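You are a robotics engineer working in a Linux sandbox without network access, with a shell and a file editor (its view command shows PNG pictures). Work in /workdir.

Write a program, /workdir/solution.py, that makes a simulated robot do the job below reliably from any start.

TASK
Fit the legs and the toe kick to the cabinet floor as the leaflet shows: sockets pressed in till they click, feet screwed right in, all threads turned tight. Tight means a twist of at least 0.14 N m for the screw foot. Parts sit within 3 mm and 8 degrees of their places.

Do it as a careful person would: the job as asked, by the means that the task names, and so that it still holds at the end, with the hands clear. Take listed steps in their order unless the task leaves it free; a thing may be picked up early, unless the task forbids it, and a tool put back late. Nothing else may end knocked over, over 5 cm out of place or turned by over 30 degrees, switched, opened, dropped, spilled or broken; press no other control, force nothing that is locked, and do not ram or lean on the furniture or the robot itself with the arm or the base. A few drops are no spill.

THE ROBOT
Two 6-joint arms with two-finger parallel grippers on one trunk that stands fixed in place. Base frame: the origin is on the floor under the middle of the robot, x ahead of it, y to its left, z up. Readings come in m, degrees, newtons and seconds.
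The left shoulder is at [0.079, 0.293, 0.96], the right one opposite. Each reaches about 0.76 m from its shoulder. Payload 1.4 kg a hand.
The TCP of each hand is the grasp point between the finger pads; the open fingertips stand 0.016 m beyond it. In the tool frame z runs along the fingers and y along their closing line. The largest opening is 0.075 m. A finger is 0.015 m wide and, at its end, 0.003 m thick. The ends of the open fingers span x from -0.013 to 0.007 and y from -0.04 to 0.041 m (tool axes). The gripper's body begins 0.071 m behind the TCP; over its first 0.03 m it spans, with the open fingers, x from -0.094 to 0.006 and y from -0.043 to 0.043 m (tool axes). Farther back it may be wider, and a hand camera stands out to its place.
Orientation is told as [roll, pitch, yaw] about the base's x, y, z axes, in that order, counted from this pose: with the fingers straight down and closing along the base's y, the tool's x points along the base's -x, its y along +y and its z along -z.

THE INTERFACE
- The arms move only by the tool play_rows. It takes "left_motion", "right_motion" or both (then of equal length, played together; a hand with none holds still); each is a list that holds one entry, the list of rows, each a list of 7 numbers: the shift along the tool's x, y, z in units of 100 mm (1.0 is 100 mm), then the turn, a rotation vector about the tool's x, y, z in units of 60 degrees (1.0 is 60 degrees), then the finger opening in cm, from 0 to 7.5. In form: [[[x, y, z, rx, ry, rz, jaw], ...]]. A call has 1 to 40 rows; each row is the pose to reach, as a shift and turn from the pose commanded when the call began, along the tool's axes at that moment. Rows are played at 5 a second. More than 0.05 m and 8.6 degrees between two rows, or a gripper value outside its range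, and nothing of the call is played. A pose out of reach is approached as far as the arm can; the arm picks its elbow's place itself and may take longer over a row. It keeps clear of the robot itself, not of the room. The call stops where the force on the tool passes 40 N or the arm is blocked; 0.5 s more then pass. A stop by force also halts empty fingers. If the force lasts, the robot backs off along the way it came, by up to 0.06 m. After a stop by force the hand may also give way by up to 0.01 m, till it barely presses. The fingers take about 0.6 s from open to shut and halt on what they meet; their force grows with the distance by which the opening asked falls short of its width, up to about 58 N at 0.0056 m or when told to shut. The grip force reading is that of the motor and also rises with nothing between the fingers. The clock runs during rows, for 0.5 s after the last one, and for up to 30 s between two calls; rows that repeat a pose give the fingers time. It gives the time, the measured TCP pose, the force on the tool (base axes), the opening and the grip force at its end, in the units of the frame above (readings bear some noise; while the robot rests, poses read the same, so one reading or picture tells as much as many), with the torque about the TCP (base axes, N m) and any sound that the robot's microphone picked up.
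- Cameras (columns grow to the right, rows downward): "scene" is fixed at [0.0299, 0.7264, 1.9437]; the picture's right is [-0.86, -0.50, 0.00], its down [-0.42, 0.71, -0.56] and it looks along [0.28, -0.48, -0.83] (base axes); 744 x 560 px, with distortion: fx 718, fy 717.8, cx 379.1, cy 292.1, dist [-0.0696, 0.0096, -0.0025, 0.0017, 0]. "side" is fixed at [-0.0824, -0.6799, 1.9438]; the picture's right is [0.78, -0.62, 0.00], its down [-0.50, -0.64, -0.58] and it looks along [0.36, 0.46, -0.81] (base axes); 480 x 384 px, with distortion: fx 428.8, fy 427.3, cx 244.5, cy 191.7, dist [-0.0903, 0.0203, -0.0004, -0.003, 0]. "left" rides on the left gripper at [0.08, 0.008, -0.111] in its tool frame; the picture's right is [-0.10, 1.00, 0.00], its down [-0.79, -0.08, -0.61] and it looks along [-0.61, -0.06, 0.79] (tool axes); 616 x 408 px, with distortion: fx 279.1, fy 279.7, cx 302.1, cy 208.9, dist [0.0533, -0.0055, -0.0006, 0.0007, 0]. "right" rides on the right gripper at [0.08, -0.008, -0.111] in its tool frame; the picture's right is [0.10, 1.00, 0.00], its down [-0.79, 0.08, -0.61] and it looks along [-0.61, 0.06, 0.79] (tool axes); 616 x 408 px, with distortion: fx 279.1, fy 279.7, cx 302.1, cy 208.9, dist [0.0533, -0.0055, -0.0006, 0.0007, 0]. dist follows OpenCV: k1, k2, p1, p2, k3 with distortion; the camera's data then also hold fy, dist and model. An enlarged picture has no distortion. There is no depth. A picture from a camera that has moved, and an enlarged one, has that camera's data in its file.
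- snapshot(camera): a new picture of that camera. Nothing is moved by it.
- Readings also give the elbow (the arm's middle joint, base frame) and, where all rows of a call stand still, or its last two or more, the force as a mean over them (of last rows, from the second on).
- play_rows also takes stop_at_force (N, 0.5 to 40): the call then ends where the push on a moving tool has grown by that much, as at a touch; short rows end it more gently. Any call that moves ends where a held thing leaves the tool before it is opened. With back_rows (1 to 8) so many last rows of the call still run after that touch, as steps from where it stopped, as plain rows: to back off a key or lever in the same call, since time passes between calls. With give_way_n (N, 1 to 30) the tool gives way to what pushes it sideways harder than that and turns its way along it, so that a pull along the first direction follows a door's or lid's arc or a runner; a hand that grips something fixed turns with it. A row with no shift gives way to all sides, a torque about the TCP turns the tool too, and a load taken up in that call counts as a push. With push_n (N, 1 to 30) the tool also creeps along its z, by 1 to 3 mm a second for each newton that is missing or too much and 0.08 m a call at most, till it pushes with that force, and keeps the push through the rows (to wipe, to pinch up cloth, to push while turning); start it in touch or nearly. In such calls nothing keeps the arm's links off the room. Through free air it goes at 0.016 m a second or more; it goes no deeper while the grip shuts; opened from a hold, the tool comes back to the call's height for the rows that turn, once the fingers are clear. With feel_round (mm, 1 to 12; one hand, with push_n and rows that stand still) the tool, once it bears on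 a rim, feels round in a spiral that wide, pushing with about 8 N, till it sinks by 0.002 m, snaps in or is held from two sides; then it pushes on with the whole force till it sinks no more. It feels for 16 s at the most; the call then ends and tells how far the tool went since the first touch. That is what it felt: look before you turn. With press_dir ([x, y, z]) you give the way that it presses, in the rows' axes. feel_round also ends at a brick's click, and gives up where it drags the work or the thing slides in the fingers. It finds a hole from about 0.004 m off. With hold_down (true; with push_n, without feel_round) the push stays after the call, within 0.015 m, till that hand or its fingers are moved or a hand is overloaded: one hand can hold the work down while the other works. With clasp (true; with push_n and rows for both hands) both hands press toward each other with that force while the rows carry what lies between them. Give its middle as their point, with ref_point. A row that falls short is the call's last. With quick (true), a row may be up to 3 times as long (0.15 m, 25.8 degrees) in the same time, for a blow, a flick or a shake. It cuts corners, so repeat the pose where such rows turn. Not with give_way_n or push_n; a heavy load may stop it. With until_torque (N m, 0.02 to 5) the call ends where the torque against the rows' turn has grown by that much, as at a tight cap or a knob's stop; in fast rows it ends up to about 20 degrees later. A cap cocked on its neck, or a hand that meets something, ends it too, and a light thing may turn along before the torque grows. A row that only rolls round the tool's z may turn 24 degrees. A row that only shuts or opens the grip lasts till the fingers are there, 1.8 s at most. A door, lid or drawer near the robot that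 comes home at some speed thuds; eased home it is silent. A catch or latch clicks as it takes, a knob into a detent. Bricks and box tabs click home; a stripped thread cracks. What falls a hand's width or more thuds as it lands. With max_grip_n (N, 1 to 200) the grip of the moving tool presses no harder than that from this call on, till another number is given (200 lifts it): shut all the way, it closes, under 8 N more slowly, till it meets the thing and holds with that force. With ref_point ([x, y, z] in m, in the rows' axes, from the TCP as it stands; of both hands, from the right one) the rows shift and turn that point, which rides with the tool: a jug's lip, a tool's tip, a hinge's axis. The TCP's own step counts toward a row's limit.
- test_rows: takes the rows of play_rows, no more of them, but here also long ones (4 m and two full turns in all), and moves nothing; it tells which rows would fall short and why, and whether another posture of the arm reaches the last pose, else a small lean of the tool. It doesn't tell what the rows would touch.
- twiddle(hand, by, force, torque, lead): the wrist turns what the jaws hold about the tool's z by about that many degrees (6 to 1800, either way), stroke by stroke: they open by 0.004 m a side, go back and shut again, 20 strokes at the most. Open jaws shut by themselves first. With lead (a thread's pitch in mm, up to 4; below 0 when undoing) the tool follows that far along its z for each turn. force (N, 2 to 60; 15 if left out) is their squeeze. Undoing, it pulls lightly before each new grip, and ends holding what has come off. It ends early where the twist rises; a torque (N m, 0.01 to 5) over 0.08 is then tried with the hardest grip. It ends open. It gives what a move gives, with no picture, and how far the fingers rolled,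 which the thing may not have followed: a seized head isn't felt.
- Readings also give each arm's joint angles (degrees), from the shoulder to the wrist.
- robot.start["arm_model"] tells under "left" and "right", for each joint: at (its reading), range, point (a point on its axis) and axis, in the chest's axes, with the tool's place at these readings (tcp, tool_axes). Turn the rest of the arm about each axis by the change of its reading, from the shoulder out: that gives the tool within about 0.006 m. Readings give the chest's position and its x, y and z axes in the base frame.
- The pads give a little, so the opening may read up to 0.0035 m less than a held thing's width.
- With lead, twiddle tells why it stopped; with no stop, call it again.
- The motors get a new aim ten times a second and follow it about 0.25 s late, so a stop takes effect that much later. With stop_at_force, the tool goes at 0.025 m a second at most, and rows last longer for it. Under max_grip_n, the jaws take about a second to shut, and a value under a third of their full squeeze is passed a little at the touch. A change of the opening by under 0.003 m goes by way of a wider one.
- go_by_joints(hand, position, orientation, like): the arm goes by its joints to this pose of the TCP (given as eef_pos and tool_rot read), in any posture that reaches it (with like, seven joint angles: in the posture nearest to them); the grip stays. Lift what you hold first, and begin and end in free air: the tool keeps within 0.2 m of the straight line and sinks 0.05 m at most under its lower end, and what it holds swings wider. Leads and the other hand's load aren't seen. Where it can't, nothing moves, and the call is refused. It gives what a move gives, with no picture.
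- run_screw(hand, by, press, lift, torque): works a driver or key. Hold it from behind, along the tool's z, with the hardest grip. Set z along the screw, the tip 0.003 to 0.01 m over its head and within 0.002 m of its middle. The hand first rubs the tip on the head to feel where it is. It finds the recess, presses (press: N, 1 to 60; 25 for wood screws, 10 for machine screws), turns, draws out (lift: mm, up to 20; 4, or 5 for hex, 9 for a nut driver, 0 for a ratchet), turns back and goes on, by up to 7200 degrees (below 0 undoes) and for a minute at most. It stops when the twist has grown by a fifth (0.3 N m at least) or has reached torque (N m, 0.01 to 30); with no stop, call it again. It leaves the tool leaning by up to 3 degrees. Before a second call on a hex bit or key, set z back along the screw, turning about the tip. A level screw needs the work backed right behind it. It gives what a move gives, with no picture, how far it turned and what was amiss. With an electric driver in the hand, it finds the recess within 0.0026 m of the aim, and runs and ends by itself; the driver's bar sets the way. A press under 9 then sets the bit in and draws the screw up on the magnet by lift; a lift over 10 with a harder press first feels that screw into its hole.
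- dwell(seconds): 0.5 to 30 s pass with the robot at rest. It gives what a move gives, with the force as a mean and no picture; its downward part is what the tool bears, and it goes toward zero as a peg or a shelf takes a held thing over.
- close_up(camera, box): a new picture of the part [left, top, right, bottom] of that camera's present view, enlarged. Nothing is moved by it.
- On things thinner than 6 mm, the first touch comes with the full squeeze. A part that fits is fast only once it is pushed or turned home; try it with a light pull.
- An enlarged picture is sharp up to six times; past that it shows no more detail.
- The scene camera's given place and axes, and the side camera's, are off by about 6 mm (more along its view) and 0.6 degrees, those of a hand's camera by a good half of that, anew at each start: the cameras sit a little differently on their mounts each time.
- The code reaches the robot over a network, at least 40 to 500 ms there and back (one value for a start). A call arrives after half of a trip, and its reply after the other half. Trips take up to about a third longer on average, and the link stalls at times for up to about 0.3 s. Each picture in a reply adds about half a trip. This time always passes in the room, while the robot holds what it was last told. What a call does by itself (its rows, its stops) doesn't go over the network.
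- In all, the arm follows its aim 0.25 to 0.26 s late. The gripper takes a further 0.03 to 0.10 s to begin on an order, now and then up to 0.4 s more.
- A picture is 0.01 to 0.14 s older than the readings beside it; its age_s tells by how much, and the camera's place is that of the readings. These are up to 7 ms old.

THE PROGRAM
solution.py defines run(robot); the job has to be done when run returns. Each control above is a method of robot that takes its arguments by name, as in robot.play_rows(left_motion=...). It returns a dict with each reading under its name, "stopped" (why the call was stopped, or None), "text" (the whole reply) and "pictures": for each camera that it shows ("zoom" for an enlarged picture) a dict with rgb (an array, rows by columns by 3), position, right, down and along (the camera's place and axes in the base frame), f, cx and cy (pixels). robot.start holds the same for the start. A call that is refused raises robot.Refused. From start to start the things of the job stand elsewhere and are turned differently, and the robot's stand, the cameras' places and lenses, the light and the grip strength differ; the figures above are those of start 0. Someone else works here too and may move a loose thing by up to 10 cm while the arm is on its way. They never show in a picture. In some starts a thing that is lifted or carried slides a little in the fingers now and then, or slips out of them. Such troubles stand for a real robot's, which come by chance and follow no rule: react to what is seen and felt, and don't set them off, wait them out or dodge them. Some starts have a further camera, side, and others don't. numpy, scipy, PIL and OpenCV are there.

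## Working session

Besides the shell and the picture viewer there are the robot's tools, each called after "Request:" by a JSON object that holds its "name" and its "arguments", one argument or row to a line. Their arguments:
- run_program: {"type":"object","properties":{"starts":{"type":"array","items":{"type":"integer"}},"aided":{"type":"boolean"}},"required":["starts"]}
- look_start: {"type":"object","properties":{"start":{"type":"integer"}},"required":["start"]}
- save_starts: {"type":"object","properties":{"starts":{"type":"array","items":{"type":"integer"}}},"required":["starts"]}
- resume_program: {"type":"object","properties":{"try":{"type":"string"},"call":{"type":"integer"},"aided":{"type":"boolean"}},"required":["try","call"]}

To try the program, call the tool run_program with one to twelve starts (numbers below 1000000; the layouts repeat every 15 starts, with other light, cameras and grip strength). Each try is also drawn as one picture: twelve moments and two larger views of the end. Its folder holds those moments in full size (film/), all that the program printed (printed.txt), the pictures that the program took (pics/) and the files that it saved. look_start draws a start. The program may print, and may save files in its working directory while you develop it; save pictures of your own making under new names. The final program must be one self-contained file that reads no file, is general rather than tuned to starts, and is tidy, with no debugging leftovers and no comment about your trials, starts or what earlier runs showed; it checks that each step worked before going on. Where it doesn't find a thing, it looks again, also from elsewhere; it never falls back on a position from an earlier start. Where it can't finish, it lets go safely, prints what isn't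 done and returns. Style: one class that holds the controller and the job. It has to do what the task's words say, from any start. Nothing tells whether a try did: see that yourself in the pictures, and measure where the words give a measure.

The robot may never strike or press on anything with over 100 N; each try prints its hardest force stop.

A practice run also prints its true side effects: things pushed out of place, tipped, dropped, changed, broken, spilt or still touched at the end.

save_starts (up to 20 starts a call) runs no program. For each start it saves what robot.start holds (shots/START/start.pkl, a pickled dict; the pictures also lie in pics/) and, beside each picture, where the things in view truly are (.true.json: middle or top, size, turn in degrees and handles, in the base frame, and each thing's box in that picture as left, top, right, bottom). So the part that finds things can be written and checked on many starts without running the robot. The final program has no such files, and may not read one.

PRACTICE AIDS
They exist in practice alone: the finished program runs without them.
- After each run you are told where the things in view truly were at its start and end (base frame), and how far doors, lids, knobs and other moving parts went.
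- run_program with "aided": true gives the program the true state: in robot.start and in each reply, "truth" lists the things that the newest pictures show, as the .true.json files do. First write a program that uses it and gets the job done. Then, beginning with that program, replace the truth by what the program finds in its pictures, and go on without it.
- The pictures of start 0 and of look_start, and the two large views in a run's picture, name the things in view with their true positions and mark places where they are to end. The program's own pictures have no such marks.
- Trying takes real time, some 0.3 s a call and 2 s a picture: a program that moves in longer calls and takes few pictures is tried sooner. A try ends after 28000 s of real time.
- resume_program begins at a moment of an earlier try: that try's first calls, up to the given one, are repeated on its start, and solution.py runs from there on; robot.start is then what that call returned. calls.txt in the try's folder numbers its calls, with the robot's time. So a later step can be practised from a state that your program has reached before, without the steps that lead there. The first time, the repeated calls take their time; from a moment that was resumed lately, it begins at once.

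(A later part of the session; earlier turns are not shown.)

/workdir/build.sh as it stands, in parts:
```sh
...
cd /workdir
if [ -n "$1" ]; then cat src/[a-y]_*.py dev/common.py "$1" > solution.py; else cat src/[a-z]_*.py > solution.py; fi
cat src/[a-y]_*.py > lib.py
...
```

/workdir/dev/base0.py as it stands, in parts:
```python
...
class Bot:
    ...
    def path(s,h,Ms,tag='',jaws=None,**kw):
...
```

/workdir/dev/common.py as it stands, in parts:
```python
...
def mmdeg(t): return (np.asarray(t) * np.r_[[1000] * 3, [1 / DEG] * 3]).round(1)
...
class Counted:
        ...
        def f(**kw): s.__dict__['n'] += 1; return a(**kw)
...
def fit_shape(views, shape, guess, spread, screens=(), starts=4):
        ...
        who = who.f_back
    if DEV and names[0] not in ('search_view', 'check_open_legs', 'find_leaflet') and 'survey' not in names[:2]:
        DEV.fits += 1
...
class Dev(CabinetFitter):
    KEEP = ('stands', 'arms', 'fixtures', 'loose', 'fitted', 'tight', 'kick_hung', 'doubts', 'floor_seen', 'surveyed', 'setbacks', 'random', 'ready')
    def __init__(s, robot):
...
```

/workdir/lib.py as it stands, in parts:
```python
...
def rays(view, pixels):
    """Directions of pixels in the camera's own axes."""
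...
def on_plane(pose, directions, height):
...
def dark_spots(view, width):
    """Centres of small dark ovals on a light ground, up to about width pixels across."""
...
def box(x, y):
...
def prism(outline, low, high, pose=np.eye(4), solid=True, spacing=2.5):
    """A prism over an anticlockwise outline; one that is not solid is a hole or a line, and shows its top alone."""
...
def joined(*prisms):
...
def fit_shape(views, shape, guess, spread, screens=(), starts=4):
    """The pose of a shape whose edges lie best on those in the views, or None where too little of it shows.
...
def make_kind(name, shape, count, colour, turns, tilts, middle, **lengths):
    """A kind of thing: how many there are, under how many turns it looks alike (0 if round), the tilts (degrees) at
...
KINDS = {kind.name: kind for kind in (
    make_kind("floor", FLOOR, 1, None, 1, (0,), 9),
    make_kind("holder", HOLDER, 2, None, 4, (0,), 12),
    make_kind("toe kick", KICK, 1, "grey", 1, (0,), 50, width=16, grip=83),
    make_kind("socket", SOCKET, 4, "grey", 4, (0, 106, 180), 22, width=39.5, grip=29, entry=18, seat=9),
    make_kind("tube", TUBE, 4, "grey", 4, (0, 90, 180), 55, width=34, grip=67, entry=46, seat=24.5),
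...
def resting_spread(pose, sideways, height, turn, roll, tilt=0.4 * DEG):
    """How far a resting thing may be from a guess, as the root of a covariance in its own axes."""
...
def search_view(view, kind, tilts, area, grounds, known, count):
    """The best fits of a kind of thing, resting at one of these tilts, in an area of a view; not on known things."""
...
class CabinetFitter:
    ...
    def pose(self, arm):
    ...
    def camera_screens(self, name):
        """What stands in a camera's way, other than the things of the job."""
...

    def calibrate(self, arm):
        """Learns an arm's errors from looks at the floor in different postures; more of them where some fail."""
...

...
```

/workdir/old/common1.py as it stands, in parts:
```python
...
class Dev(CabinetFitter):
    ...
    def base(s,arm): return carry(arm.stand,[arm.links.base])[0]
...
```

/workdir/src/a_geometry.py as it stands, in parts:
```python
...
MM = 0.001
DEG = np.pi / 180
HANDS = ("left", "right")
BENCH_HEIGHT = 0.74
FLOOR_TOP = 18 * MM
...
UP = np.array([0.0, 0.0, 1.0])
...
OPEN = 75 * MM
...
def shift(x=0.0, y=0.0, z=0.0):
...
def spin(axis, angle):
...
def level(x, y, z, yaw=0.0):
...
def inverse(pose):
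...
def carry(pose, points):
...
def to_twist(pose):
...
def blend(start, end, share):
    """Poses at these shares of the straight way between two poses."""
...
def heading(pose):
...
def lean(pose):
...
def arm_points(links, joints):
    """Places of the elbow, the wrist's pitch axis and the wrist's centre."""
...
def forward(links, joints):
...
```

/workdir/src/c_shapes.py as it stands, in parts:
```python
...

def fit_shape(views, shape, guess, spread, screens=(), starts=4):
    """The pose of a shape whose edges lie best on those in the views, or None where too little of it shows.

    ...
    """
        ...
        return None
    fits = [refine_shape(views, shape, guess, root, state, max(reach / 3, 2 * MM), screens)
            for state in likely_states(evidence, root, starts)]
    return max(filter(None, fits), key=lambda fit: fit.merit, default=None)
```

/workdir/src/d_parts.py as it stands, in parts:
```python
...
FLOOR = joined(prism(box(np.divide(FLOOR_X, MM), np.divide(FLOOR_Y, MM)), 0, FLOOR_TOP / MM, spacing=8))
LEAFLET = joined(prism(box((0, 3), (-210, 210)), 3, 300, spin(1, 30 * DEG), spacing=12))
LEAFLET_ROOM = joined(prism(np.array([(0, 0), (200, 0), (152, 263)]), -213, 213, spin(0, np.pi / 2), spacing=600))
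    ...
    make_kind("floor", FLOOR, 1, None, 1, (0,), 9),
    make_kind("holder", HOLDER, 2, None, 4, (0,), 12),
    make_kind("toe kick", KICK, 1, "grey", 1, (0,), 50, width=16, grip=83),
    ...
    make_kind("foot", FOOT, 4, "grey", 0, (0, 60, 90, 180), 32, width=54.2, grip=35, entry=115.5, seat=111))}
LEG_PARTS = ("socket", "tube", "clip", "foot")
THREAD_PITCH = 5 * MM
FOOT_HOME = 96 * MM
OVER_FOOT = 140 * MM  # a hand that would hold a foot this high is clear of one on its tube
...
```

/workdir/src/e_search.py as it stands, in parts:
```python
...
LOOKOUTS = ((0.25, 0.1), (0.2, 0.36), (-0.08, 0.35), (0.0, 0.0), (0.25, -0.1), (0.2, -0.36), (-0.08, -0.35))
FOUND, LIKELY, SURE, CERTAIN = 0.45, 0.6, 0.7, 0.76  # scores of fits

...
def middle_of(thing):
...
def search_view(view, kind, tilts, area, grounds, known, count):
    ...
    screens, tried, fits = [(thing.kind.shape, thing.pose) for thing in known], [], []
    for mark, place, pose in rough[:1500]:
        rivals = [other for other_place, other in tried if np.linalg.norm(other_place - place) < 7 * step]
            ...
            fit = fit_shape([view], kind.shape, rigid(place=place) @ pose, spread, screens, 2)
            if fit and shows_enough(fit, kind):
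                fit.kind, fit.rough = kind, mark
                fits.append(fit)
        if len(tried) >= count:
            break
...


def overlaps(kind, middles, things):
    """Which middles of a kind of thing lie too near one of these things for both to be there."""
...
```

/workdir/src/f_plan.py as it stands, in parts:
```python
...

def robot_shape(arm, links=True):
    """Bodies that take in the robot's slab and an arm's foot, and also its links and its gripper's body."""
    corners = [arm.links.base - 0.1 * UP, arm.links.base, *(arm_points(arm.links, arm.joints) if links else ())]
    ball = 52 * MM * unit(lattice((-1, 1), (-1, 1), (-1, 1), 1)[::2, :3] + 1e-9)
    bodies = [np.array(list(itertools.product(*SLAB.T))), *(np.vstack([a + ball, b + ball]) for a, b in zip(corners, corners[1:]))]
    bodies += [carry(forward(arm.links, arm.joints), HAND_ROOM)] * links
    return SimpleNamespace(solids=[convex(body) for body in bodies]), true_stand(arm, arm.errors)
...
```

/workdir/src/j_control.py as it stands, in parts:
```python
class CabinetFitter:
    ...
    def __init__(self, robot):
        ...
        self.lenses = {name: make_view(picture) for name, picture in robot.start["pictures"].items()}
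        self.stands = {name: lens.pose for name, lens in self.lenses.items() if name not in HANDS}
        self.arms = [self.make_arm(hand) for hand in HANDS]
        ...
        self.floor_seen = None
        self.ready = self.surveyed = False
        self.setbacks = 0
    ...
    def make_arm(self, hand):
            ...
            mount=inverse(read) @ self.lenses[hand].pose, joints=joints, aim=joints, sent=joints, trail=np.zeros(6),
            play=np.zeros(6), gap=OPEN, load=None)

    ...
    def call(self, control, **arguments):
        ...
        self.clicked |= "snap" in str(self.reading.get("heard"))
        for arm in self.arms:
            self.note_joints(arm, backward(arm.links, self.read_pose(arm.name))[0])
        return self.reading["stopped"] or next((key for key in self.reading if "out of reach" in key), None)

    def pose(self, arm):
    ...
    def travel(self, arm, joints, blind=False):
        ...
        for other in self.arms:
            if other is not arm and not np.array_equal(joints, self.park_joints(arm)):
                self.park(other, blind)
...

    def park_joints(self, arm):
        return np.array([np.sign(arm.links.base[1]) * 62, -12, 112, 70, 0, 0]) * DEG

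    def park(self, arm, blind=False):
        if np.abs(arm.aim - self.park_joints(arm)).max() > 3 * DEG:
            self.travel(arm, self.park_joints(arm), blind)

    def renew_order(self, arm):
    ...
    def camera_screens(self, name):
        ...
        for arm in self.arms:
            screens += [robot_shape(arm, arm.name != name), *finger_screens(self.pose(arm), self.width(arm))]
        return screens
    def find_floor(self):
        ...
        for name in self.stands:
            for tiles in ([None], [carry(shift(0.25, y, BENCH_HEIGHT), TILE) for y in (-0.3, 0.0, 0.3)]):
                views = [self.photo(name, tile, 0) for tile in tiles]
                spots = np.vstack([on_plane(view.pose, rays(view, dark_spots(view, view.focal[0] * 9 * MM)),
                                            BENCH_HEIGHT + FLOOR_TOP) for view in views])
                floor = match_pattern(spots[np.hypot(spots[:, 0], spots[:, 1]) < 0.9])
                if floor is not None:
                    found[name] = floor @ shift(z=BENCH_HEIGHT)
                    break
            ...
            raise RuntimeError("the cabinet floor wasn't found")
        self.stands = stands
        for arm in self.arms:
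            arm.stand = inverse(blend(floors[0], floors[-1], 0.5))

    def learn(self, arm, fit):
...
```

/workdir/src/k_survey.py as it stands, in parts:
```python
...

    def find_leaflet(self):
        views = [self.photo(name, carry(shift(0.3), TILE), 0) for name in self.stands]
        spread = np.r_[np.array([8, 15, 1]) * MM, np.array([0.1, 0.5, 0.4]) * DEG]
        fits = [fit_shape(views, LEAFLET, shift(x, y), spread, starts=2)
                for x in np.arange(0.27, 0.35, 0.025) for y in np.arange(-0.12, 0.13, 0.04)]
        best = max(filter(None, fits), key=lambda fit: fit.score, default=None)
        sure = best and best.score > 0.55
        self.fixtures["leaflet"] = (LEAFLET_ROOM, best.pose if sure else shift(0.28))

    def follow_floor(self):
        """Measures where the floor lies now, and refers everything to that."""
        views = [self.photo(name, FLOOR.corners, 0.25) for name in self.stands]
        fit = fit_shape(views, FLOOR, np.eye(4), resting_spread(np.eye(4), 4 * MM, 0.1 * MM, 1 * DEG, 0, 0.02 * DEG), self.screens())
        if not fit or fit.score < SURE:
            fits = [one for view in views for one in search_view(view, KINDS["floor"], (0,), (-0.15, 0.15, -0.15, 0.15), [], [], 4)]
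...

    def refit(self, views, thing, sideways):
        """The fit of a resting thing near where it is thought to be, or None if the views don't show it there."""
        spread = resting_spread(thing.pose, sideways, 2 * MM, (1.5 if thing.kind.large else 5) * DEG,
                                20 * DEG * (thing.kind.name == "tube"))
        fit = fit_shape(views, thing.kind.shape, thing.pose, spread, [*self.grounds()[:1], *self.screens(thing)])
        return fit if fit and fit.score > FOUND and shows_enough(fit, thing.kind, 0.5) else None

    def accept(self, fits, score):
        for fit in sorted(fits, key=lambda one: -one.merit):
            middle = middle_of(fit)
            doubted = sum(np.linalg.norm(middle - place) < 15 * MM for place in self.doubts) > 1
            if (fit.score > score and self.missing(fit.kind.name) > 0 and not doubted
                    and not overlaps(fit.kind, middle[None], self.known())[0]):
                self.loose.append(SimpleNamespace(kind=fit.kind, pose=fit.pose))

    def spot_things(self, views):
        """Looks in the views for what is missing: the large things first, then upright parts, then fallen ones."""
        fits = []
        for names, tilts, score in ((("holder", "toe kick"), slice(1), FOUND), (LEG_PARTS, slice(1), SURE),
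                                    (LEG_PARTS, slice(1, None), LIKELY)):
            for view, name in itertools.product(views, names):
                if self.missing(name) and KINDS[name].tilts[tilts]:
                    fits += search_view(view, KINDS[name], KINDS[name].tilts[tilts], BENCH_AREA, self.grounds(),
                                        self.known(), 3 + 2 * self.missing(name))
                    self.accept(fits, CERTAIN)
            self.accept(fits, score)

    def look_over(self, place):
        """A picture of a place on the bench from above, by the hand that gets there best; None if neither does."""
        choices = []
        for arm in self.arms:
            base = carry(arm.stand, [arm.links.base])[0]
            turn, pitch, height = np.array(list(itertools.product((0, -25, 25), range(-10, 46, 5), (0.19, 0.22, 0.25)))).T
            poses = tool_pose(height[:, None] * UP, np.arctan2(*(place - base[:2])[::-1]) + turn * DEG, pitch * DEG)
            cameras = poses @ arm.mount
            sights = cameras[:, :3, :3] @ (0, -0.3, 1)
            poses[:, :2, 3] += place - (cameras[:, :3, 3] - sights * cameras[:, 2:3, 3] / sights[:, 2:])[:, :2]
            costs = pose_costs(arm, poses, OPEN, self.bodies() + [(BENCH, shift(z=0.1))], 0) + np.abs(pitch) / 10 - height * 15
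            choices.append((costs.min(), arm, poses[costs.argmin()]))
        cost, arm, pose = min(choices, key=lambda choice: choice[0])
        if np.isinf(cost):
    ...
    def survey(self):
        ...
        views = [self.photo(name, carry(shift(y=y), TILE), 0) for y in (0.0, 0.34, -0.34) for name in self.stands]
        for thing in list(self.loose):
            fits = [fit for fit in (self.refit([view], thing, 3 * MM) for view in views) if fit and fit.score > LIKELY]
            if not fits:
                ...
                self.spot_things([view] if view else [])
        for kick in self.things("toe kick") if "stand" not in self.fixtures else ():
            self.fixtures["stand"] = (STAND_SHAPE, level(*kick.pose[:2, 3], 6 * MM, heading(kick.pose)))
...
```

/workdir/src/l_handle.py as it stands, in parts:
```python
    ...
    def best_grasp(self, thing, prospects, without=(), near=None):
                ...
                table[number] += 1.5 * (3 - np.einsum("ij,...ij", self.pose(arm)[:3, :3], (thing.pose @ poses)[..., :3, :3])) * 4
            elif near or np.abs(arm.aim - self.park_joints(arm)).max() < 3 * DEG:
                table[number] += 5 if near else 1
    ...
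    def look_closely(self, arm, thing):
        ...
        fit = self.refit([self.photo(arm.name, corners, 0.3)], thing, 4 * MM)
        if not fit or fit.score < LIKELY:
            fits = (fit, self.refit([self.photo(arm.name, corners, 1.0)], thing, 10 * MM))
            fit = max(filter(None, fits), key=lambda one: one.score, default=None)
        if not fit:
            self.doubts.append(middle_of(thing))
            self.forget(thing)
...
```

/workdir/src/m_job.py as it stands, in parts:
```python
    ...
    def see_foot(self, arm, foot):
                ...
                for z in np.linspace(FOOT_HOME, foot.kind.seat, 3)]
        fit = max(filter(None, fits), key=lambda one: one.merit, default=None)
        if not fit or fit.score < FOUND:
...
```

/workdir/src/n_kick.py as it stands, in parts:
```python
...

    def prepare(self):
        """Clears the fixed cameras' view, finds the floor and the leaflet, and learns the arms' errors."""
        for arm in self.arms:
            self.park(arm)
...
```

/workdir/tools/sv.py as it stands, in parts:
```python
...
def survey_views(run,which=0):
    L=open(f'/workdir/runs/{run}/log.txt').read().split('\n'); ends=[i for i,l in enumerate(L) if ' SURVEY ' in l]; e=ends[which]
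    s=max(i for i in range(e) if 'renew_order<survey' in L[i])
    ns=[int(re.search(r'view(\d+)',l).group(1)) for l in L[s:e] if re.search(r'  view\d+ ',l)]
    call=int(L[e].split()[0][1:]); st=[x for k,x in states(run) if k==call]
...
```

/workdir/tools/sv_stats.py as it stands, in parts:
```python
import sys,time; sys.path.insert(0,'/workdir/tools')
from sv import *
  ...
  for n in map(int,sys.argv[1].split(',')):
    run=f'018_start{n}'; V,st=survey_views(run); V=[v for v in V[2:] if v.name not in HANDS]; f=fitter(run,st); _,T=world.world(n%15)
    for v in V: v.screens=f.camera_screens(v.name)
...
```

View /tmp/a.png

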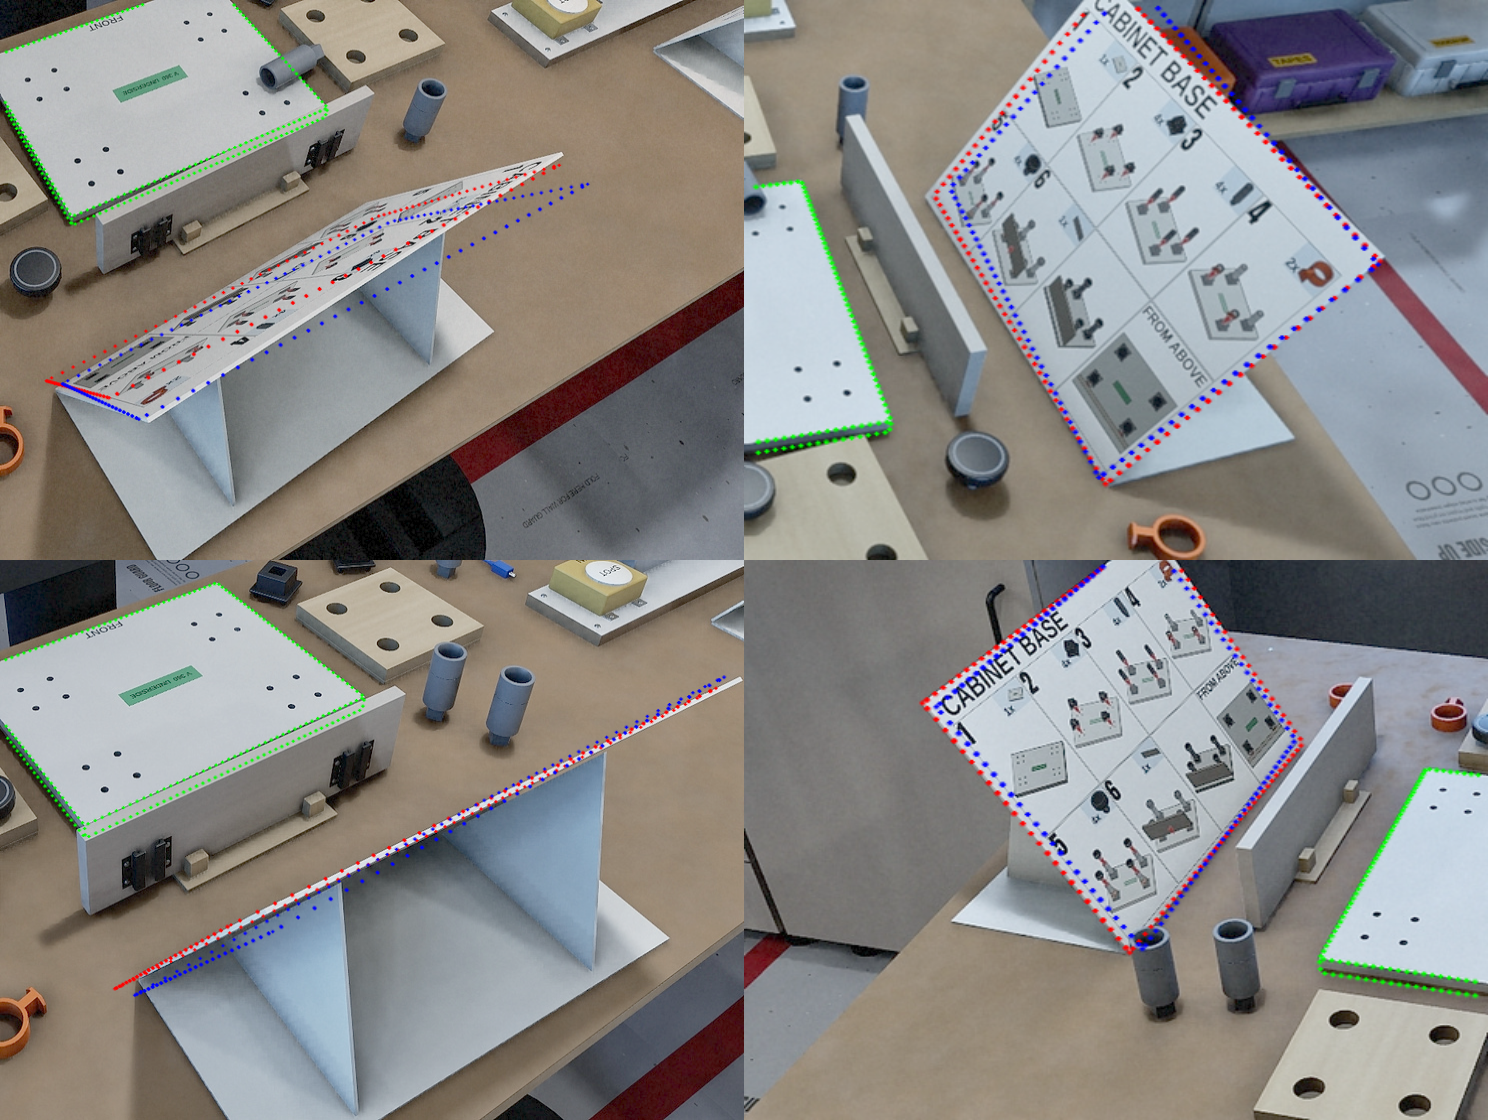

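```bash
cd /workdir; export OMP_NUM_THREADS=1 OPENBLAS_NUM_THREADS=1; cat > /tmp/t7.py <<'E'
import sys,time,re; sys.path.insert(0,'/workdir/tools')
from sv_stats import *
ims=[]
def leaflet(L=185,G=135,Y=105):
    return joined(prism(box((0, 0.5), (-210, 210)), 4, 301, spin(1, 30 * DEG), spacing=12),prism(box((2,L),(-210,210)),0,1,spacing=12),
       *(prism(np.array([(3,1),(G,1),(G,G*1.73)]),y-.5,y+.5,spin(0,np.pi/2),spacing=12) for y in (-Y,Y)))
KINDS['leaflet']=make_kind('leaflet',leaflet(),1,None,1,(0,),0); D={}
for n in (30,31,32,33,34,35,36,38,39,41,42,43):
    run=f'018_start{n}'; st=states(run)[1][1]; f=fitter(run,st)
    L=open(f'/workdir/runs/{run}/log.txt').read().split('\n'); i=next(i for i,l in enumerate(L) if 'calibrate' in l)
    ns=[int(re.search(r'view(\d+)',l).group(1)) for l in L[:i] if re.search(r'  view\d+ ',l)][-2:]
    V=list(views(run,set(ns)).values()); del f.fixtures['leaflet']
    for v in V: v.screens=f.camera_screens(v.name)
    t=time.process_time(); S=KINDS['leaflet'].shape
    fits=[one for v in V for one in search_view(v,KINDS['leaflet'],(0,),(.24,.36,-.16,.16),[],[],4)]
    one=[(mmdeg(to_twist(x.pose))[[0,1,5]].round().tolist(),round(float(x.score),2)) for x in sorted(fits,key=lambda x:-x.score)[:2]]
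    fits=[fit_shape(V,S,level(*x.pose[:2,3],0,heading(x.pose)),resting_spread(np.eye(4),4*MM,1.5*MM,1*DEG,0)) for x in fits]
    b=max(filter(None,fits),key=lambda x:x.score); print(n,'%.0f'%(time.process_time()-t),mmdeg(to_twist(b.pose)).round(1),round(b.score,2),one); D[n]=(V,b.pose)
    if n in (30,35,43,39):
      for v in V:
        im=bright(v.rgb); draw(im,v,S,b.pose,r=1.5); cv2.putText(im,f'{n} {v.name}',(5,28),0,1,(0,255,0),2); ims.append(cv2.resize(im,(450,340),interpolation=cv2.INTER_AREA))
sheet(ims,4)
for key,vals in (('L',range(160,215,4)),('G',range(110,160,4)),('Y',range(90,135,4))):
    print(key,[(x,round(np.mean([fit_shape(V[:1],S,P,np.full(6,1e-4),starts=1).score for V,P in (D[30],D[35],D[36],D[38])]),2)) for x in vals for S in [leaflet(**{key:x})]])
E
timeout 500 python3 /tmp/t7.py | sed 's/np.float64//g'
```

```text
30 1 [275.3 -70.7   4.8  -0.    0.8   5. ] 0.58 [([274.0, -73.0, 5.0], 0.76), ([275.0, -70.0, 5.0], 0.56)]
31 1 [301.6 -13.2   1.1   0.5   0.7  -0.3] 0.48 [([306.0, -19.0, -1.0], 0.61), ([301.0, -124.0, -1.0], 0.45)]
32 1 [303.  -13.5   2.9   0.4  -0.9   0.4] 0.71 [([296.0, -16.0, 0.0], 0.69), ([297.0, -15.0, -0.0], 0.62)]
33 1 [294.3 -89.3   4.4  -0.2   0.4  -0.4] 0.63 [([295.0, -89.0, -0.0], 0.63), ([297.0, -90.0, -1.0], 0.6)]
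34 1 [312.2  -0.1   0.6  -0.1  -0.3   0. ] 0.6 [([313.0, 0.0, -0.0], 0.68), ([311.0, -4.0, 0.0], 0.67)]
35 1 [296.2 -11.7   2.2   0.3   0.2  -2.9] 0.52 [([304.0, -23.0, -3.0], 0.78), ([296.0, -11.0, -3.0], 0.51)]
36 1 [312.6  -1.4   3.7  -0.2   0.1   0.1] 0.59 [([312.0, -1.0, 0.0], 0.75), ([311.0, 2.0, 0.0], 0.49)]
38 1 [297.8  29.2   2.8   0.2   0.1  -0.4] 0.58 [([296.0, 27.0, -0.0], 0.68), ([298.0, 29.0, -0.0], 0.57)]
39 1 [313.3  -0.7   2.1  -0.    0.4  -0.2] 0.53 [([315.0, -2.0, -0.0], 0.63), ([316.0, -1.0, 0.0], 0.52)]
41 1 [311.7   0.    1.2  -0.1   0.2   0.1] 0.61 [([312.0, -0.0, 0.0], 0.69), ([311.0, -2.0, 0.0], 0.6)]
42 1 [298.4  68.6   4.8   0.2   0.9   1. ] 0.62 [([298.0, 70.0, 1.0], 0.67), ([298.0, 68.0, 1.0], 0.65)]
43 2 [307.1  20.2   4.4  -0.1   0.9  -1.4] 0.57 [([306.0, 19.0, -1.0], 0.69), ([307.0, 20.0, -2.0], 0.53)]
L [(160, (0.52)), (164, (0.52)), (168, (0.52)), (172, (0.53)), (176, (0.53)), (180, (0.53)), (184, (0.54)), (188, (0.53)), (192, (0.55)), (196, (0.56)), (200, (0.57)), (204, (0.55)), (208, (0.54)), (212, (0.58))]
G [(110, (0.56)), (114, (0.55)), (118, (0.55)), (122, (0.54)), (126, (0.54)), (130, (0.53)), (134, (0.53)), (138, (0.53)), (142, (0.53)), (146, (0.52)), (150, (0.52)), (154, (0.52)), (158, (0.52))]
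Y [(90, (0.53)), (94, (0.53)), (98, (0.53)), (102, (0.53)), (106, (0.53)), (110, (0.53)), (114, (0.53)), (118, (0.54)), (122, (0.55)), (126, (0.57)), (130, (0.55)), (134, (0.53))]
```

View /tmp/a.png

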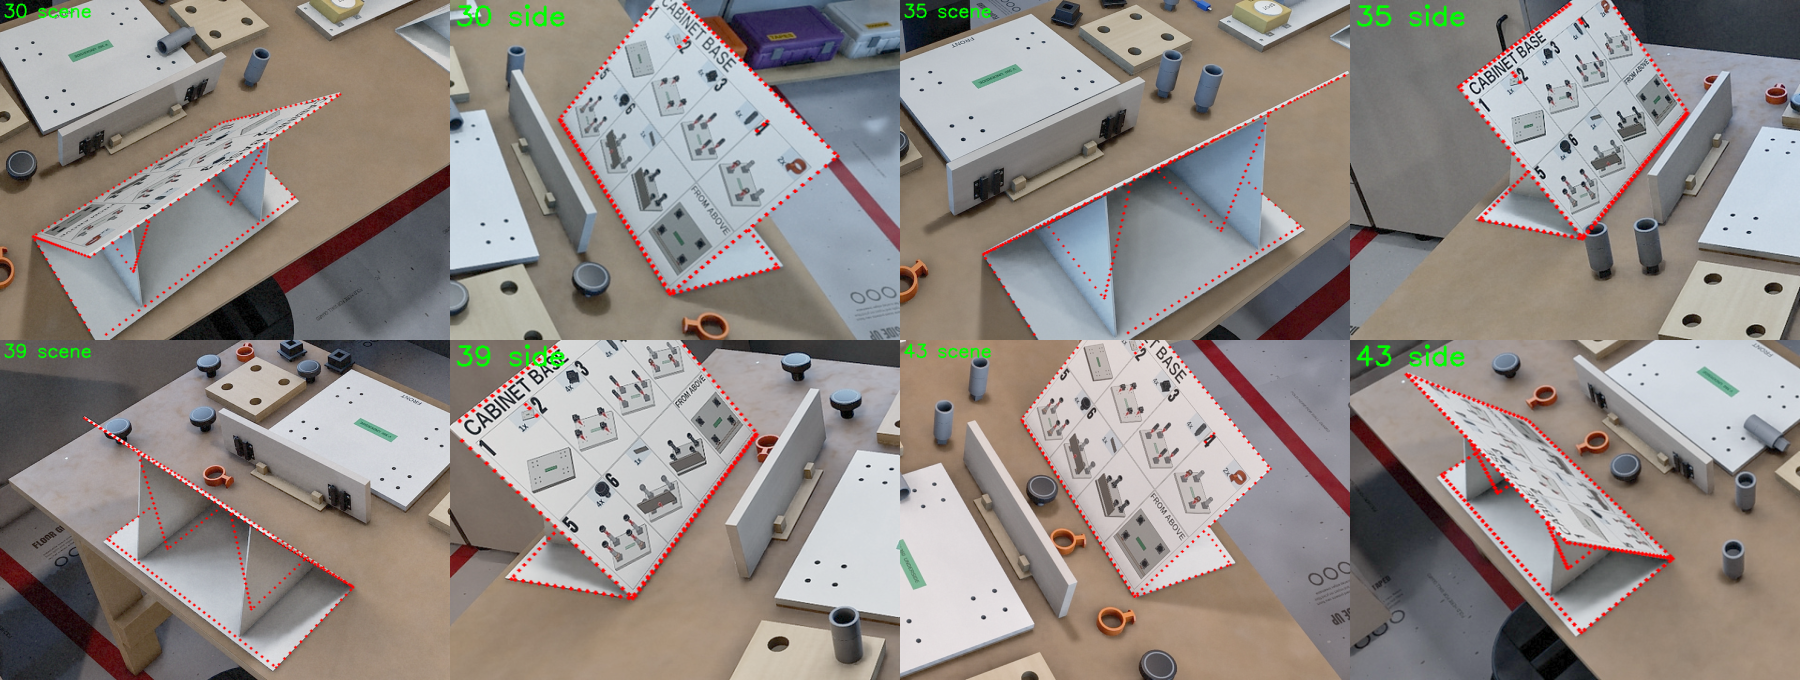

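```bash
cd /workdir; export OMP_NUM_THREADS=1 OPENBLAS_NUM_THREADS=1; cat > /tmp/ed.py <<'E'
import sys; sys.path.insert(0,'/workdir/tools')
from edit import *
sub('src/d_parts.py','LEAFLET = joined(prism(box((0, 3), (-210, 210)), 3, 300, spin(1, 30 * DEG), spacing=12))',
'''LEAFLET = joined(prism(box((0, 0.5), (-210, 210)), 4, 301, spin(1, 30 * DEG), spacing=12),
                 prism(box((2, 200), (-210, 210)), 0, 1, spacing=12))''',
'''    make_kind("holder", HOLDER''','''    make_kind("leaflet", LEAFLET, 1, None, 1, (0,), 0),
    make_kind("holder", HOLDER''',
'''LEG_PARTS = ("socket", "tube", "clip", "foot")
''','''LEG_PARTS = ("socket", "tube", "clip", "foot")
LARGE_THINGS = ("holder", "toe kick")
''')
sub('src/e_search.py','''            if fit and shows_enough(fit, kind):
                fit.kind, fit.rough = kind, mark
                fits.append(fit)
''','''            if fit and shows_enough(fit, kind):
                fit.kind, corners = kind, carry(fit.pose, kind.shape.corners)
                fits += [fit] * int(pose[2, 2] > 0.9 or (corners[:, 2] - ground_height(corners, grounds)).min() > -8 * MM)
''','    for mark, place, pose in rough[:1500]:','    for _, place, pose in rough[:1500]:',
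'''def overlaps(kind, middles, things):''','''def search_views(views, kind, area, screens=()):
    """The best fit of a large, level thing in an area of the bench, by all views together; or None."""
    spread = resting_spread(np.eye(4), 3 * MM, 0.3 * MM, 0.7 * DEG, 0, 0.1 * DEG)
    fits = [fit_shape(views, kind.shape, level(*fit.pose[:2, 3], 0, heading(fit.pose)), spread, screens)
            for view in views for fit in search_view(view, kind, (0,), area, [], [], 4)]
    return best_of(fits)


def overlaps(kind, middles, things):''')
sub('src/c_shapes.py','''def fit_shape(views''','''def best_of(fits):
    return max(filter(None, fits), key=lambda fit: fit.merit, default=None)


def fit_shape(views''','''    fits = [refine_shape(views, shape, guess, root, state, max(reach / 3, 2 * MM), screens)
            for state in likely_states(evidence, root, starts)]
    return max(filter(None, fits), key=lambda fit: fit.merit, default=None)
''','''    return best_of(refine_shape(views, shape, guess, root, state, max(reach / 3, 2 * MM), screens)
                   for state in likely_states(evidence, root, starts))
''')
sub('src/f_plan.py','''def robot_shape(arm, links=True):
    """Bodies that take in the robot's slab and an arm's foot, and also its links and its gripper's body."""
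    corners = [arm.links.base - 0.1 * UP, arm.links.base, *(arm_points(arm.links, arm.joints) if links else ())]''',
'''def robot_shape(arm, joints, links=True):
    """Bodies that take in the robot's slab and an arm's foot, and also its links and its gripper's body."""
    corners = [arm.links.base - 0.1 * UP, arm.links.base, *(arm_points(arm.links, joints) if links else ())]''',
'carry(forward(arm.links, arm.joints), HAND_ROOM)','carry(forward(arm.links, joints), HAND_ROOM)')
sub('src/j_control.py','robot_shape(arm, arm.name != name)','robot_shape(arm, arm.joints, arm.name != name)',
'self.stands = {name: lens.pose for name','self.stands = {name: shift(z=-BENCH_HEIGHT) @ lens.pose for name',
'self.ready = self.surveyed = False','self.framed = self.ready = self.surveyed = False',
'play=np.zeros(6), gap=OPEN, load=None)','play=np.zeros(6), gap=OPEN, load=None, park=joints)',
'not np.array_equal(joints, self.park_joints(arm))','not np.array_equal(joints, arm.park)',
'''    def park_joints(self, arm):
        return np.array([np.sign(arm.links.base[1]) * 62, -12, 112, 70, 0, 0]) * DEG

    def park(self, arm, blind=False):
        if np.abs(arm.aim - self.park_joints(arm)).max() > 3 * DEG:
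            self.travel(arm, self.park_joints(arm), blind)
''','''    def choose_parks(self, middle):
        """Picks for each arm a posture beside the robot in which it hides little of the bench from the fixed cameras."""
        points = lattice((-200, 300), (-500, 500), (30, 30), 50)[:, :3]
        weights = np.where((np.abs(points[:, :2]) < 0.21).all(1), 4, 1) / len(points)
        for arm in self.arms:
            parks = [np.array([np.sign(arm.links.base[1]) * swivel, -12, 112, 70, 0, 0]) * DEG for swivel in (62, 85, 110, 135)]
            costs = [sum(weights @ hidden(points + middle, camera[:3, 3], shape.solids, pose) for camera in self.stands.values())
                     for shape, pose in (robot_shape(arm, joints) for joints in parks)]
            arm.park = parks[np.argmin(costs + 0.03 * np.arange(4) + self.random.uniform(0, 0.1 * self.setbacks, 4))]

    def parked(self, arm):
        return np.abs(arm.aim - arm.park).max() < 3 * DEG

    def park(self, arm, blind=False):
        if not self.parked(arm):
            self.travel(arm, arm.park, blind)
''',
'carry(shift(0.25, y, BENCH_HEIGHT), TILE)','carry(shift(0.25, y), TILE)',
'''                spots = np.vstack([on_plane(view.pose, rays(view, dark_spots(view, view.focal[0] * 9 * MM)),
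                                            BENCH_HEIGHT + FLOOR_TOP) for view in views])''',
'''                spots = np.vstack([on_plane(view.pose, rays(view, dark_spots(view, view.focal[0] * 9 * MM)), FLOOR_TOP)
                                   for view in views])''',
'found[name] = floor @ shift(z=BENCH_HEIGHT)','found[name] = floor',
'''        self.stands = stands
        for arm in self.arms:
            arm.stand = inverse(blend(floors[0], floors[-1], 0.5))
''','''        self.stands, self.framed = stands, True
        for arm in self.arms:
            arm.stand = inverse(blend(floors[0], floors[-1], 0.5)) @ arm.stand
''')
sub('src/l_handle.py','elif near or np.abs(arm.aim - self.park_joints(arm)).max() < 3 * DEG:','elif near or self.parked(arm):',
'''        if not fit or fit.score < LIKELY:
            fits = (fit, self.refit([self.photo(arm.name, corners, 1.0)], thing, 10 * MM))
            fit = max(filter(None, fits), key=lambda one: one.score, default=None)
        if not fit:
''','''        if not fit or fit.score < LIKELY:
            fit = best_of((fit, self.refit([self.photo(arm.name, corners, 1.0)], thing, 10 * MM)))
        if not fit or fit.score < FOUND:
''')
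between('src/k_survey.py','    def find_leaflet','        if not fit or fit.score < LIKELY:\n            return\n','''    def find_leaflet(self):
        views = [self.photo(name, carry(shift(0.3), TILE), 0) for name in self.stands]
        fit = search_views(views, KINDS["leaflet"], (0.2, 0.4, -0.2, 0.2))
        if not fit or fit.score < FOUND - 0.04 * self.setbacks:
            raise RuntimeError("the leaflet wasn't found")
        self.fixtures["leaflet"] = (LEAFLET_ROOM, fit.pose)

    def follow_floor(self):
        """Measures where the floor lies now, and refers everything to that."""
        views = [self.photo(name, FLOOR.corners, 0.25) for name in self.stands]
        fit = fit_shape(views, FLOOR, np.eye(4), resting_spread(np.eye(4), 4 * MM, 0.1 * MM, 1 * DEG, 0, 0.02 * DEG), self.screens())
        if not fit or fit.score < SURE:
            fit = best_of((fit, search_views(views, KINDS["floor"], (-0.15, 0.15, -0.15, 0.15))))
''')
between('src/k_survey.py','    def refit','    def look_over','''    def refit(self, views, thing, sideways):
        """The fit of a resting thing near where it is thought to be, or None if too little of that place shows."""
        spread = resting_spread(thing.pose, sideways, 2 * MM, (1.5 if thing.kind.large else 5) * DEG,
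                                20 * DEG * (thing.kind.name == "tube"))
        fit = fit_shape(views, thing.kind.shape, thing.pose, spread, [*self.grounds()[:1], *self.screens(thing)])
        return fit if fit and shows_enough(fit, thing.kind, 0.6) else None

    def rating(self, views, thing):
        """How well the cameras that should see a thing do show it; the better where two of them agree."""
        scores = {}
        for view in views:
            fit = self.refit([view], thing, 2.5 * MM)
            if fit:
                scores[view.name] = max(scores.get(view.name, 0), fit.score)
        return np.mean(list(scores.values())) + 0.07 * (len(scores) - 1) if scores else 0.0

    def wanted(self, thing):
        """Whether a thing that seems to be seen is one that is missing."""
        middle = middle_of(thing)
        doubted = sum(np.linalg.norm(middle - place) < 15 * MM for place in self.doubts) > 1
        return self.missing(thing.kind.name) > 0 and not doubted and not overlaps(thing.kind, middle[None], self.known())[0]

    def accept(self, fits, score):
        for fit in sorted(fits, key=lambda one: -one.score):
            if fit.score > score and self.wanted(fit):
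                self.loose.append(SimpleNamespace(kind=fit.kind, pose=fit.pose))

    def spot_things(self, views):
        """Looks in the views for what is missing: the large things first, then upright parts, then fallen ones.

        Gives the fits that remain in doubt.
        """
        fits = []
        for names, tilts, least, score in ((LARGE_THINGS, slice(1), FOUND, FOUND), (LEG_PARTS, slice(1), HINT, SURE),
                                           (LEG_PARTS, slice(1, None), HINT, CERTAIN)):
            for view, name in itertools.product(views, names):
                if self.missing(name) and KINDS[name].tilts[tilts]:
                    for fit in search_view(view, KINDS[name], KINDS[name].tilts[tilts], BENCH_AREA, self.grounds(),
                                           self.known(), 3 + 2 * self.missing(name)):
                        if fit.score > least and self.wanted(fit):
                            fit.score = self.rating(views, fit) if len(views) > 1 else fit.score
                            fits.append(fit)
                            self.accept([fit], CERTAIN + 0.04)
            self.accept(fits, score)
        return sorted(filter(self.wanted, fits), key=lambda fit: -fit.score)

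''')
between('src/k_survey.py','        for thing in list(self.loose):\n            fits','        for kick in self.things("toe kick") if','''        lost = [thing for thing in self.loose if self.rating(views, thing) < (FOUND if thing.kind.large else LIKELY)]
        for thing in lost:
            self.forget(thing)
        self.check_open_legs(views)
        hints, looks = self.spot_things(views), []
        for hint, place in [*((hint, middle_of(hint)[:2]) for hint in lost + hints), *((None, place) for place in LOOKOUTS)]:
            needed = self.wanted(hint) if hint else any(map(self.missing, LARGE_THINGS + LEG_PARTS))
            if needed and all(np.linalg.norm(np.subtract(place, other)) > 60 * MM for other in looks):
                looks.append(place)
                view = self.look_over(np.array(place))
                hints += self.spot_things([view] if view else [])
        self.accept(hints, LIKELY)
''')
sub('src/k_survey.py','fit = max(filter(None, fits), key=lambda one: one.score, default=None)\n                if fit and fit.score > LIKELY and','fit = best_of(fits)\n                if fit and fit.score > LIKELY and')
sub('src/e_search.py','FOUND, LIKELY, SURE, CERTAIN = 0.45, 0.6, 0.7, 0.76','FOUND, HINT, LIKELY, SURE, CERTAIN = 0.45, 0.55, 0.6, 0.7, 0.76')
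sub('src/m_job.py','fit = max(filter(None, fits), key=lambda one: one.merit, default=None)','fit = best_of(fits)')
between('src/n_kick.py','''        for arm in self.arms:
            self.park(arm)
            self.renew_order(arm)
        if "leaflet"''','''        for arm in self.arms:
            if len(arm.sightings) < 5''','''        if not self.framed:
            self.clear_view((0.42, 0, 0))
            self.find_floor()
        self.clear_view((0, 0, 0))
        if "leaflet" not in self.fixtures:
            self.find_leaflet()
''')
sub('src/n_kick.py','''    def prepare(self):
        """Clears the fixed cameras' view, finds the floor and the leaflet, and learns the arms' errors."""
''','''    def clear_view(self, middle):
        self.choose_parks(middle)
        for arm in self.arms:
            self.park(arm)
            self.renew_order(arm)

    def prepare(self):
        """Finds the floor and the leaflet, and learns the arms' errors."""
''')
sub('dev/common.py',"'random', 'ready')","'random', 'ready', 'framed')","'survey' not in names[:2]:","'survey' not in names[:2] and 'rating' not in names and 'search_views' not in names:")
E
python3 /tmp/ed.py; ./build.sh; cat > tools/sv_test.py <<'E'
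import sys,time,re; sys.path.insert(0,'/workdir/tools')
from sv_stats import *
def leaflet(f,run):
    L=open(f'/workdir/runs/{run}/log.txt').read().split('\n'); i=next(i for i,l in enumerate(L) if 'calibrate' in l)
    ns=[int(re.search(r'view(\d+)',l).group(1)) for l in L[:i] if re.search(r'  view\d+ ',l)][-2:]
    V=list(views(run,set(ns)).values()); del f.fixtures['leaflet']
    for v in V: v.screens=f.camera_screens(v.name)
    x=search_views(V,KINDS['leaflet'],(.2,.4,-.2,.2)); f.fixtures['leaflet']=(LEAFLET_ROOM,x.pose)
    return [(*mmdeg(to_twist(x.pose))[[0,1,5]].round().tolist(),round(float(x.score),2)) for x in [x]+[search_views([v],KINDS['leaflet'],(.2,.4,-.2,.2)) for v in V] if x]
if __name__=='__main__':
  for n in map(int,sys.argv[1].split(',')):
    run=f'018_start{n}'; V,st=survey_views(run); V=[v for v in V[2:] if v.name not in HANDS]; f=fitter(run,st); _,T=world.world(n%15)
    print(n,'leaflet',leaflet(f,run)); f.choose_parks((0,0,0)); print('   parks',[round(a.park[0]/DEG) for a in f.arms])
    for v in V: v.screens=f.camera_screens(v.name)
    for only in (None,'scene'):
        f.loose=[]; f.doubts=[]; t0=time.process_time(); hints=f.spot_things([v for v in V if only in (None,v.name)])
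        def tell(x):
            d,t=min(((np.linalg.norm((middle_of(t)-middle_of(x))[:2]),t) for t in T if t.kind is x.kind),key=lambda e:e[0])
            ok=(d<0.012+0.03*x.kind.large+0.005*(t.tilt>0)) and abs(lean(x.pose)/DEG-t.tilt)<15
            return ok,f'{"" if ok else "FALSE "}{x.kind.name}{tuple((middle_of(x)*1000).round().astype(int).tolist())}t{lean(x.pose)/DEG:.0f} {getattr(x,"score",0):.2f}'
        print('  ',only,'%.0fs'%(time.process_time()-t0),'missing',{k:f.missing(k) for k in LARGE_THINGS+LEG_PARTS if f.missing(k)},[s for ok,s in map(tell,f.loose) if not ok],'hints',[s for ok,s in map(tell,hints)][:6],flush=True)
E
(timeout 570 python3 tools/sv_test.py 30,31,32,33,34,35 > /tmp/o1 2>&1 & timeout 570 python3 tools/sv_test.py 36,38,39,41,42,43 >/tmp/o2 2>&1; wait); cat /tmp/o1 /tmp/o2
```

```text
30 leaflet [(274.0, -70.0, 5.0, 0.59), (274.0, -70.0, 5.0, 0.72), (276.0, -70.0, 5.0, 0.58)]
   parks [62, -62]
   None 39s missing {} [] hints []
   scene 20s missing {'socket': 2, 'tube': 1} [] hints ['tube(54, 166, 34)t90 0.75', 'tube(54, 166, 34)t90 0.74', 'tube(57, 165, 37)t90 0.70', 'socket(-128, 455, 22)t0 0.69', 'socket(-127, 453, 22)t0 0.68', 'socket(-112, 243, 22)t0 0.68']
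31 leaflet [(301.0, -14.0, -0.0, 0.58), (301.0, -15.0, -0.0, 0.66), (303.0, -14.0, -0.0, 0.56)]
   parks [110, -62]
   None 29s missing {'socket': 2} [] hints ['socket(-120, 338, 22)t0 0.68', 'socket(-120, 338, 22)t0 0.67', 'socket(-112, 251, 22)t0 0.66', 'socket(-113, 253, 21)t0 0.66']
   scene 15s missing {'socket': 2} [] hints ['socket(-120, 338, 22)t0 0.69', 'socket(-120, 338, 22)t0 0.69', 'socket(-112, 251, 22)t0 0.66', 'socket(-113, 253, 21)t0 0.66']
32 leaflet [(298.0, -16.0, -0.0, 0.53), (298.0, -17.0, -0.0, 0.54), (298.0, -15.0, 0.0, 0.62)]
   parks [110, -110]
   None 12s missing {} [] hints []
   scene 16s missing {'socket': 1, 'tube': 1} ['FALSE toe kick(282, -169, 49)t0 0.00'] hints []
33 leaflet [(294.0, -88.0, -0.0, 0.51), (294.0, -87.0, -0.0, 0.66), (298.0, -92.0, -1.0, 0.59)]
   parks [110, -62]
   None 38s missing {'socket': 2} [] hints ['socket(-144, 271, 21)t0 0.67', 'socket(-143, 271, 21)t0 0.67', 'socket(-143, 271, 21)t0 0.66', 'socket(-94, -228, 22)t0 0.64', 'socket(-94, -228, 22)t0 0.64']
   scene 17s missing {'toe kick': 1, 'socket': 2, 'tube': 2} [] hints ['socket(-9, 430, 23)t0 0.66', 'socket(-8, 428, 24)t0 0.65', 'socket(-9, 428, 25)t0 0.65', 'socket(-94, -228, 22)t0 0.64', 'socket(-94, -228, 22)t0 0.64']
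34 leaflet [(312.0, 0.0, -0.0, 0.56), (321.0, 3.0, -0.0, 0.72), (312.0, -1.0, -0.0, 0.58)]
   parks [62, -62]
   None 27s missing {} [] hints []
   scene 13s missing {'socket': 2} [] hints ['socket(-141, 237, 22)t0 0.69', 'socket(-141, 237, 22)t0 0.69', 'socket(-142, 335, 23)t0 0.68', 'socket(-142, 337, 22)t0 0.68']
35 leaflet [(293.0, -11.0, -3.0, 0.54), (293.0, -11.0, -3.0, 0.59), (296.0, -14.0, -3.0, 0.6)]
   parks [85, -62]
   None 31s missing {'socket': 3} [] hints ['socket(-141, -357, 22)t0 0.69', 'socket(-157, -250, 22)t0 0.68', 'socket(-156, -251, 22)t0 0.68', 'socket(-114, 247, 21)t0 0.68', 'socket(-113, 246, 21)t0 0.64', 'socket(-112, 244, 22)t0 0.64']
   scene 17s missing {'socket': 3} [] hints ['socket(-141, -357, 22)t0 0.69', 'socket(-157, -250, 22)t0 0.68', 'socket(-156, -251, 22)t0 0.68', 'socket(-114, 247, 21)t0 0.68', 'socket(-113, 246, 21)t0 0.64', 'socket(-112, 244, 22)t0 0.64']
36 leaflet [(311.0, 1.0, 0.0, 0.57), (311.0, 1.0, 0.0, 0.69), (314.0, 1.0, 0.0, 0.63)]
   parks [62, -110]
   None 33s missing {'socket': 2} [] hints ['socket(-133, -350, 23)t0 0.68', 'socket(-137, -434, 22)t0 0.67']
   scene 21s missing {'socket': 4} ['FALSE tube(84, 229, 79)t0 0.00'] hints ['socket(-133, -350, 23)t0 0.68', 'socket(-137, -434, 22)t0 0.67', 'socket(-129, 400, 23)t0 0.67', 'socket(-130, 252, 21)t0 0.66', 'socket(-128, 250, 23)t0 0.66']
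38 leaflet [(296.0, 30.0, -0.0, 0.64), (296.0, 30.0, -0.0, 0.78), (299.0, 31.0, -0.0, 0.56)]
   parks [62, -85]
   None 34s missing {'socket': 2} [] hints ['socket(-135, -271, 22)t0 0.70', 'socket(-135, -271, 22)t0 0.69', 'socket(-133, -378, 21)t0 0.69']
   scene 18s missing {'socket': 4, 'foot': 1} [] hints ['socket(-137, 348, 21)t0 0.70', 'socket(-135, -271, 22)t0 0.70', 'socket(-127, 251, 23)t0 0.69', 'socket(-127, 251, 23)t0 0.69', 'socket(-135, -271, 22)t0 0.69', 'socket(-135, 347, 23)t0 0.69']
39 leaflet [(311.0, -2.0, 0.0, 0.61), (311.0, -2.0, 0.0, 0.71), (310.0, 2.0, -0.0, 0.64)]
   parks [85, -62]
   None 18s missing {} [] hints []
   scene 23s missing {'foot': 1} [] hints ['foot(42, -446, 32)t0 0.69', 'foot(42, -446, 32)t0 0.69']
41 leaflet [(312.0, 0.0, 0.0, 0.63), (310.0, 0.0, -0.0, 0.64), (312.0, 0.0, 0.0, 0.68)]
   parks [62, -110]
   None 16s missing {'socket': 1} [] hints ['socket(-125, -232, 22)t0 0.69', 'socket(-125, -232, 22)t0 0.69', 'FALSE socket(-123, -235, 15)t180 0.58']
   scene 7s missing {'socket': 3} [] hints []
42 leaflet [(297.0, 67.0, 1.0, 0.53), (300.0, 68.0, 1.0, 0.56), (297.0, 68.0, 1.0, 0.65)]
   parks [62, -62]
   None 14s missing {} [] hints []
   scene 9s missing {} [] hints []
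43 leaflet [(306.0, 21.0, -1.0, 0.59), (306.0, 21.0, -1.0, 0.54), (306.0, 19.0, -1.0, 0.68)]
   parks [62, -85]
   None 25s missing {'foot': 1} [] hints ['foot(-86, -454, 33)t0 0.70', 'foot(-86, -452, 32)t0 0.70', 'FALSE foot(-104, -483, 10)t180 0.49']
   scene 11s missing {'socket': 2, 'foot': 1} [] hints ['foot(-86, -452, 32)t0 0.61']
```

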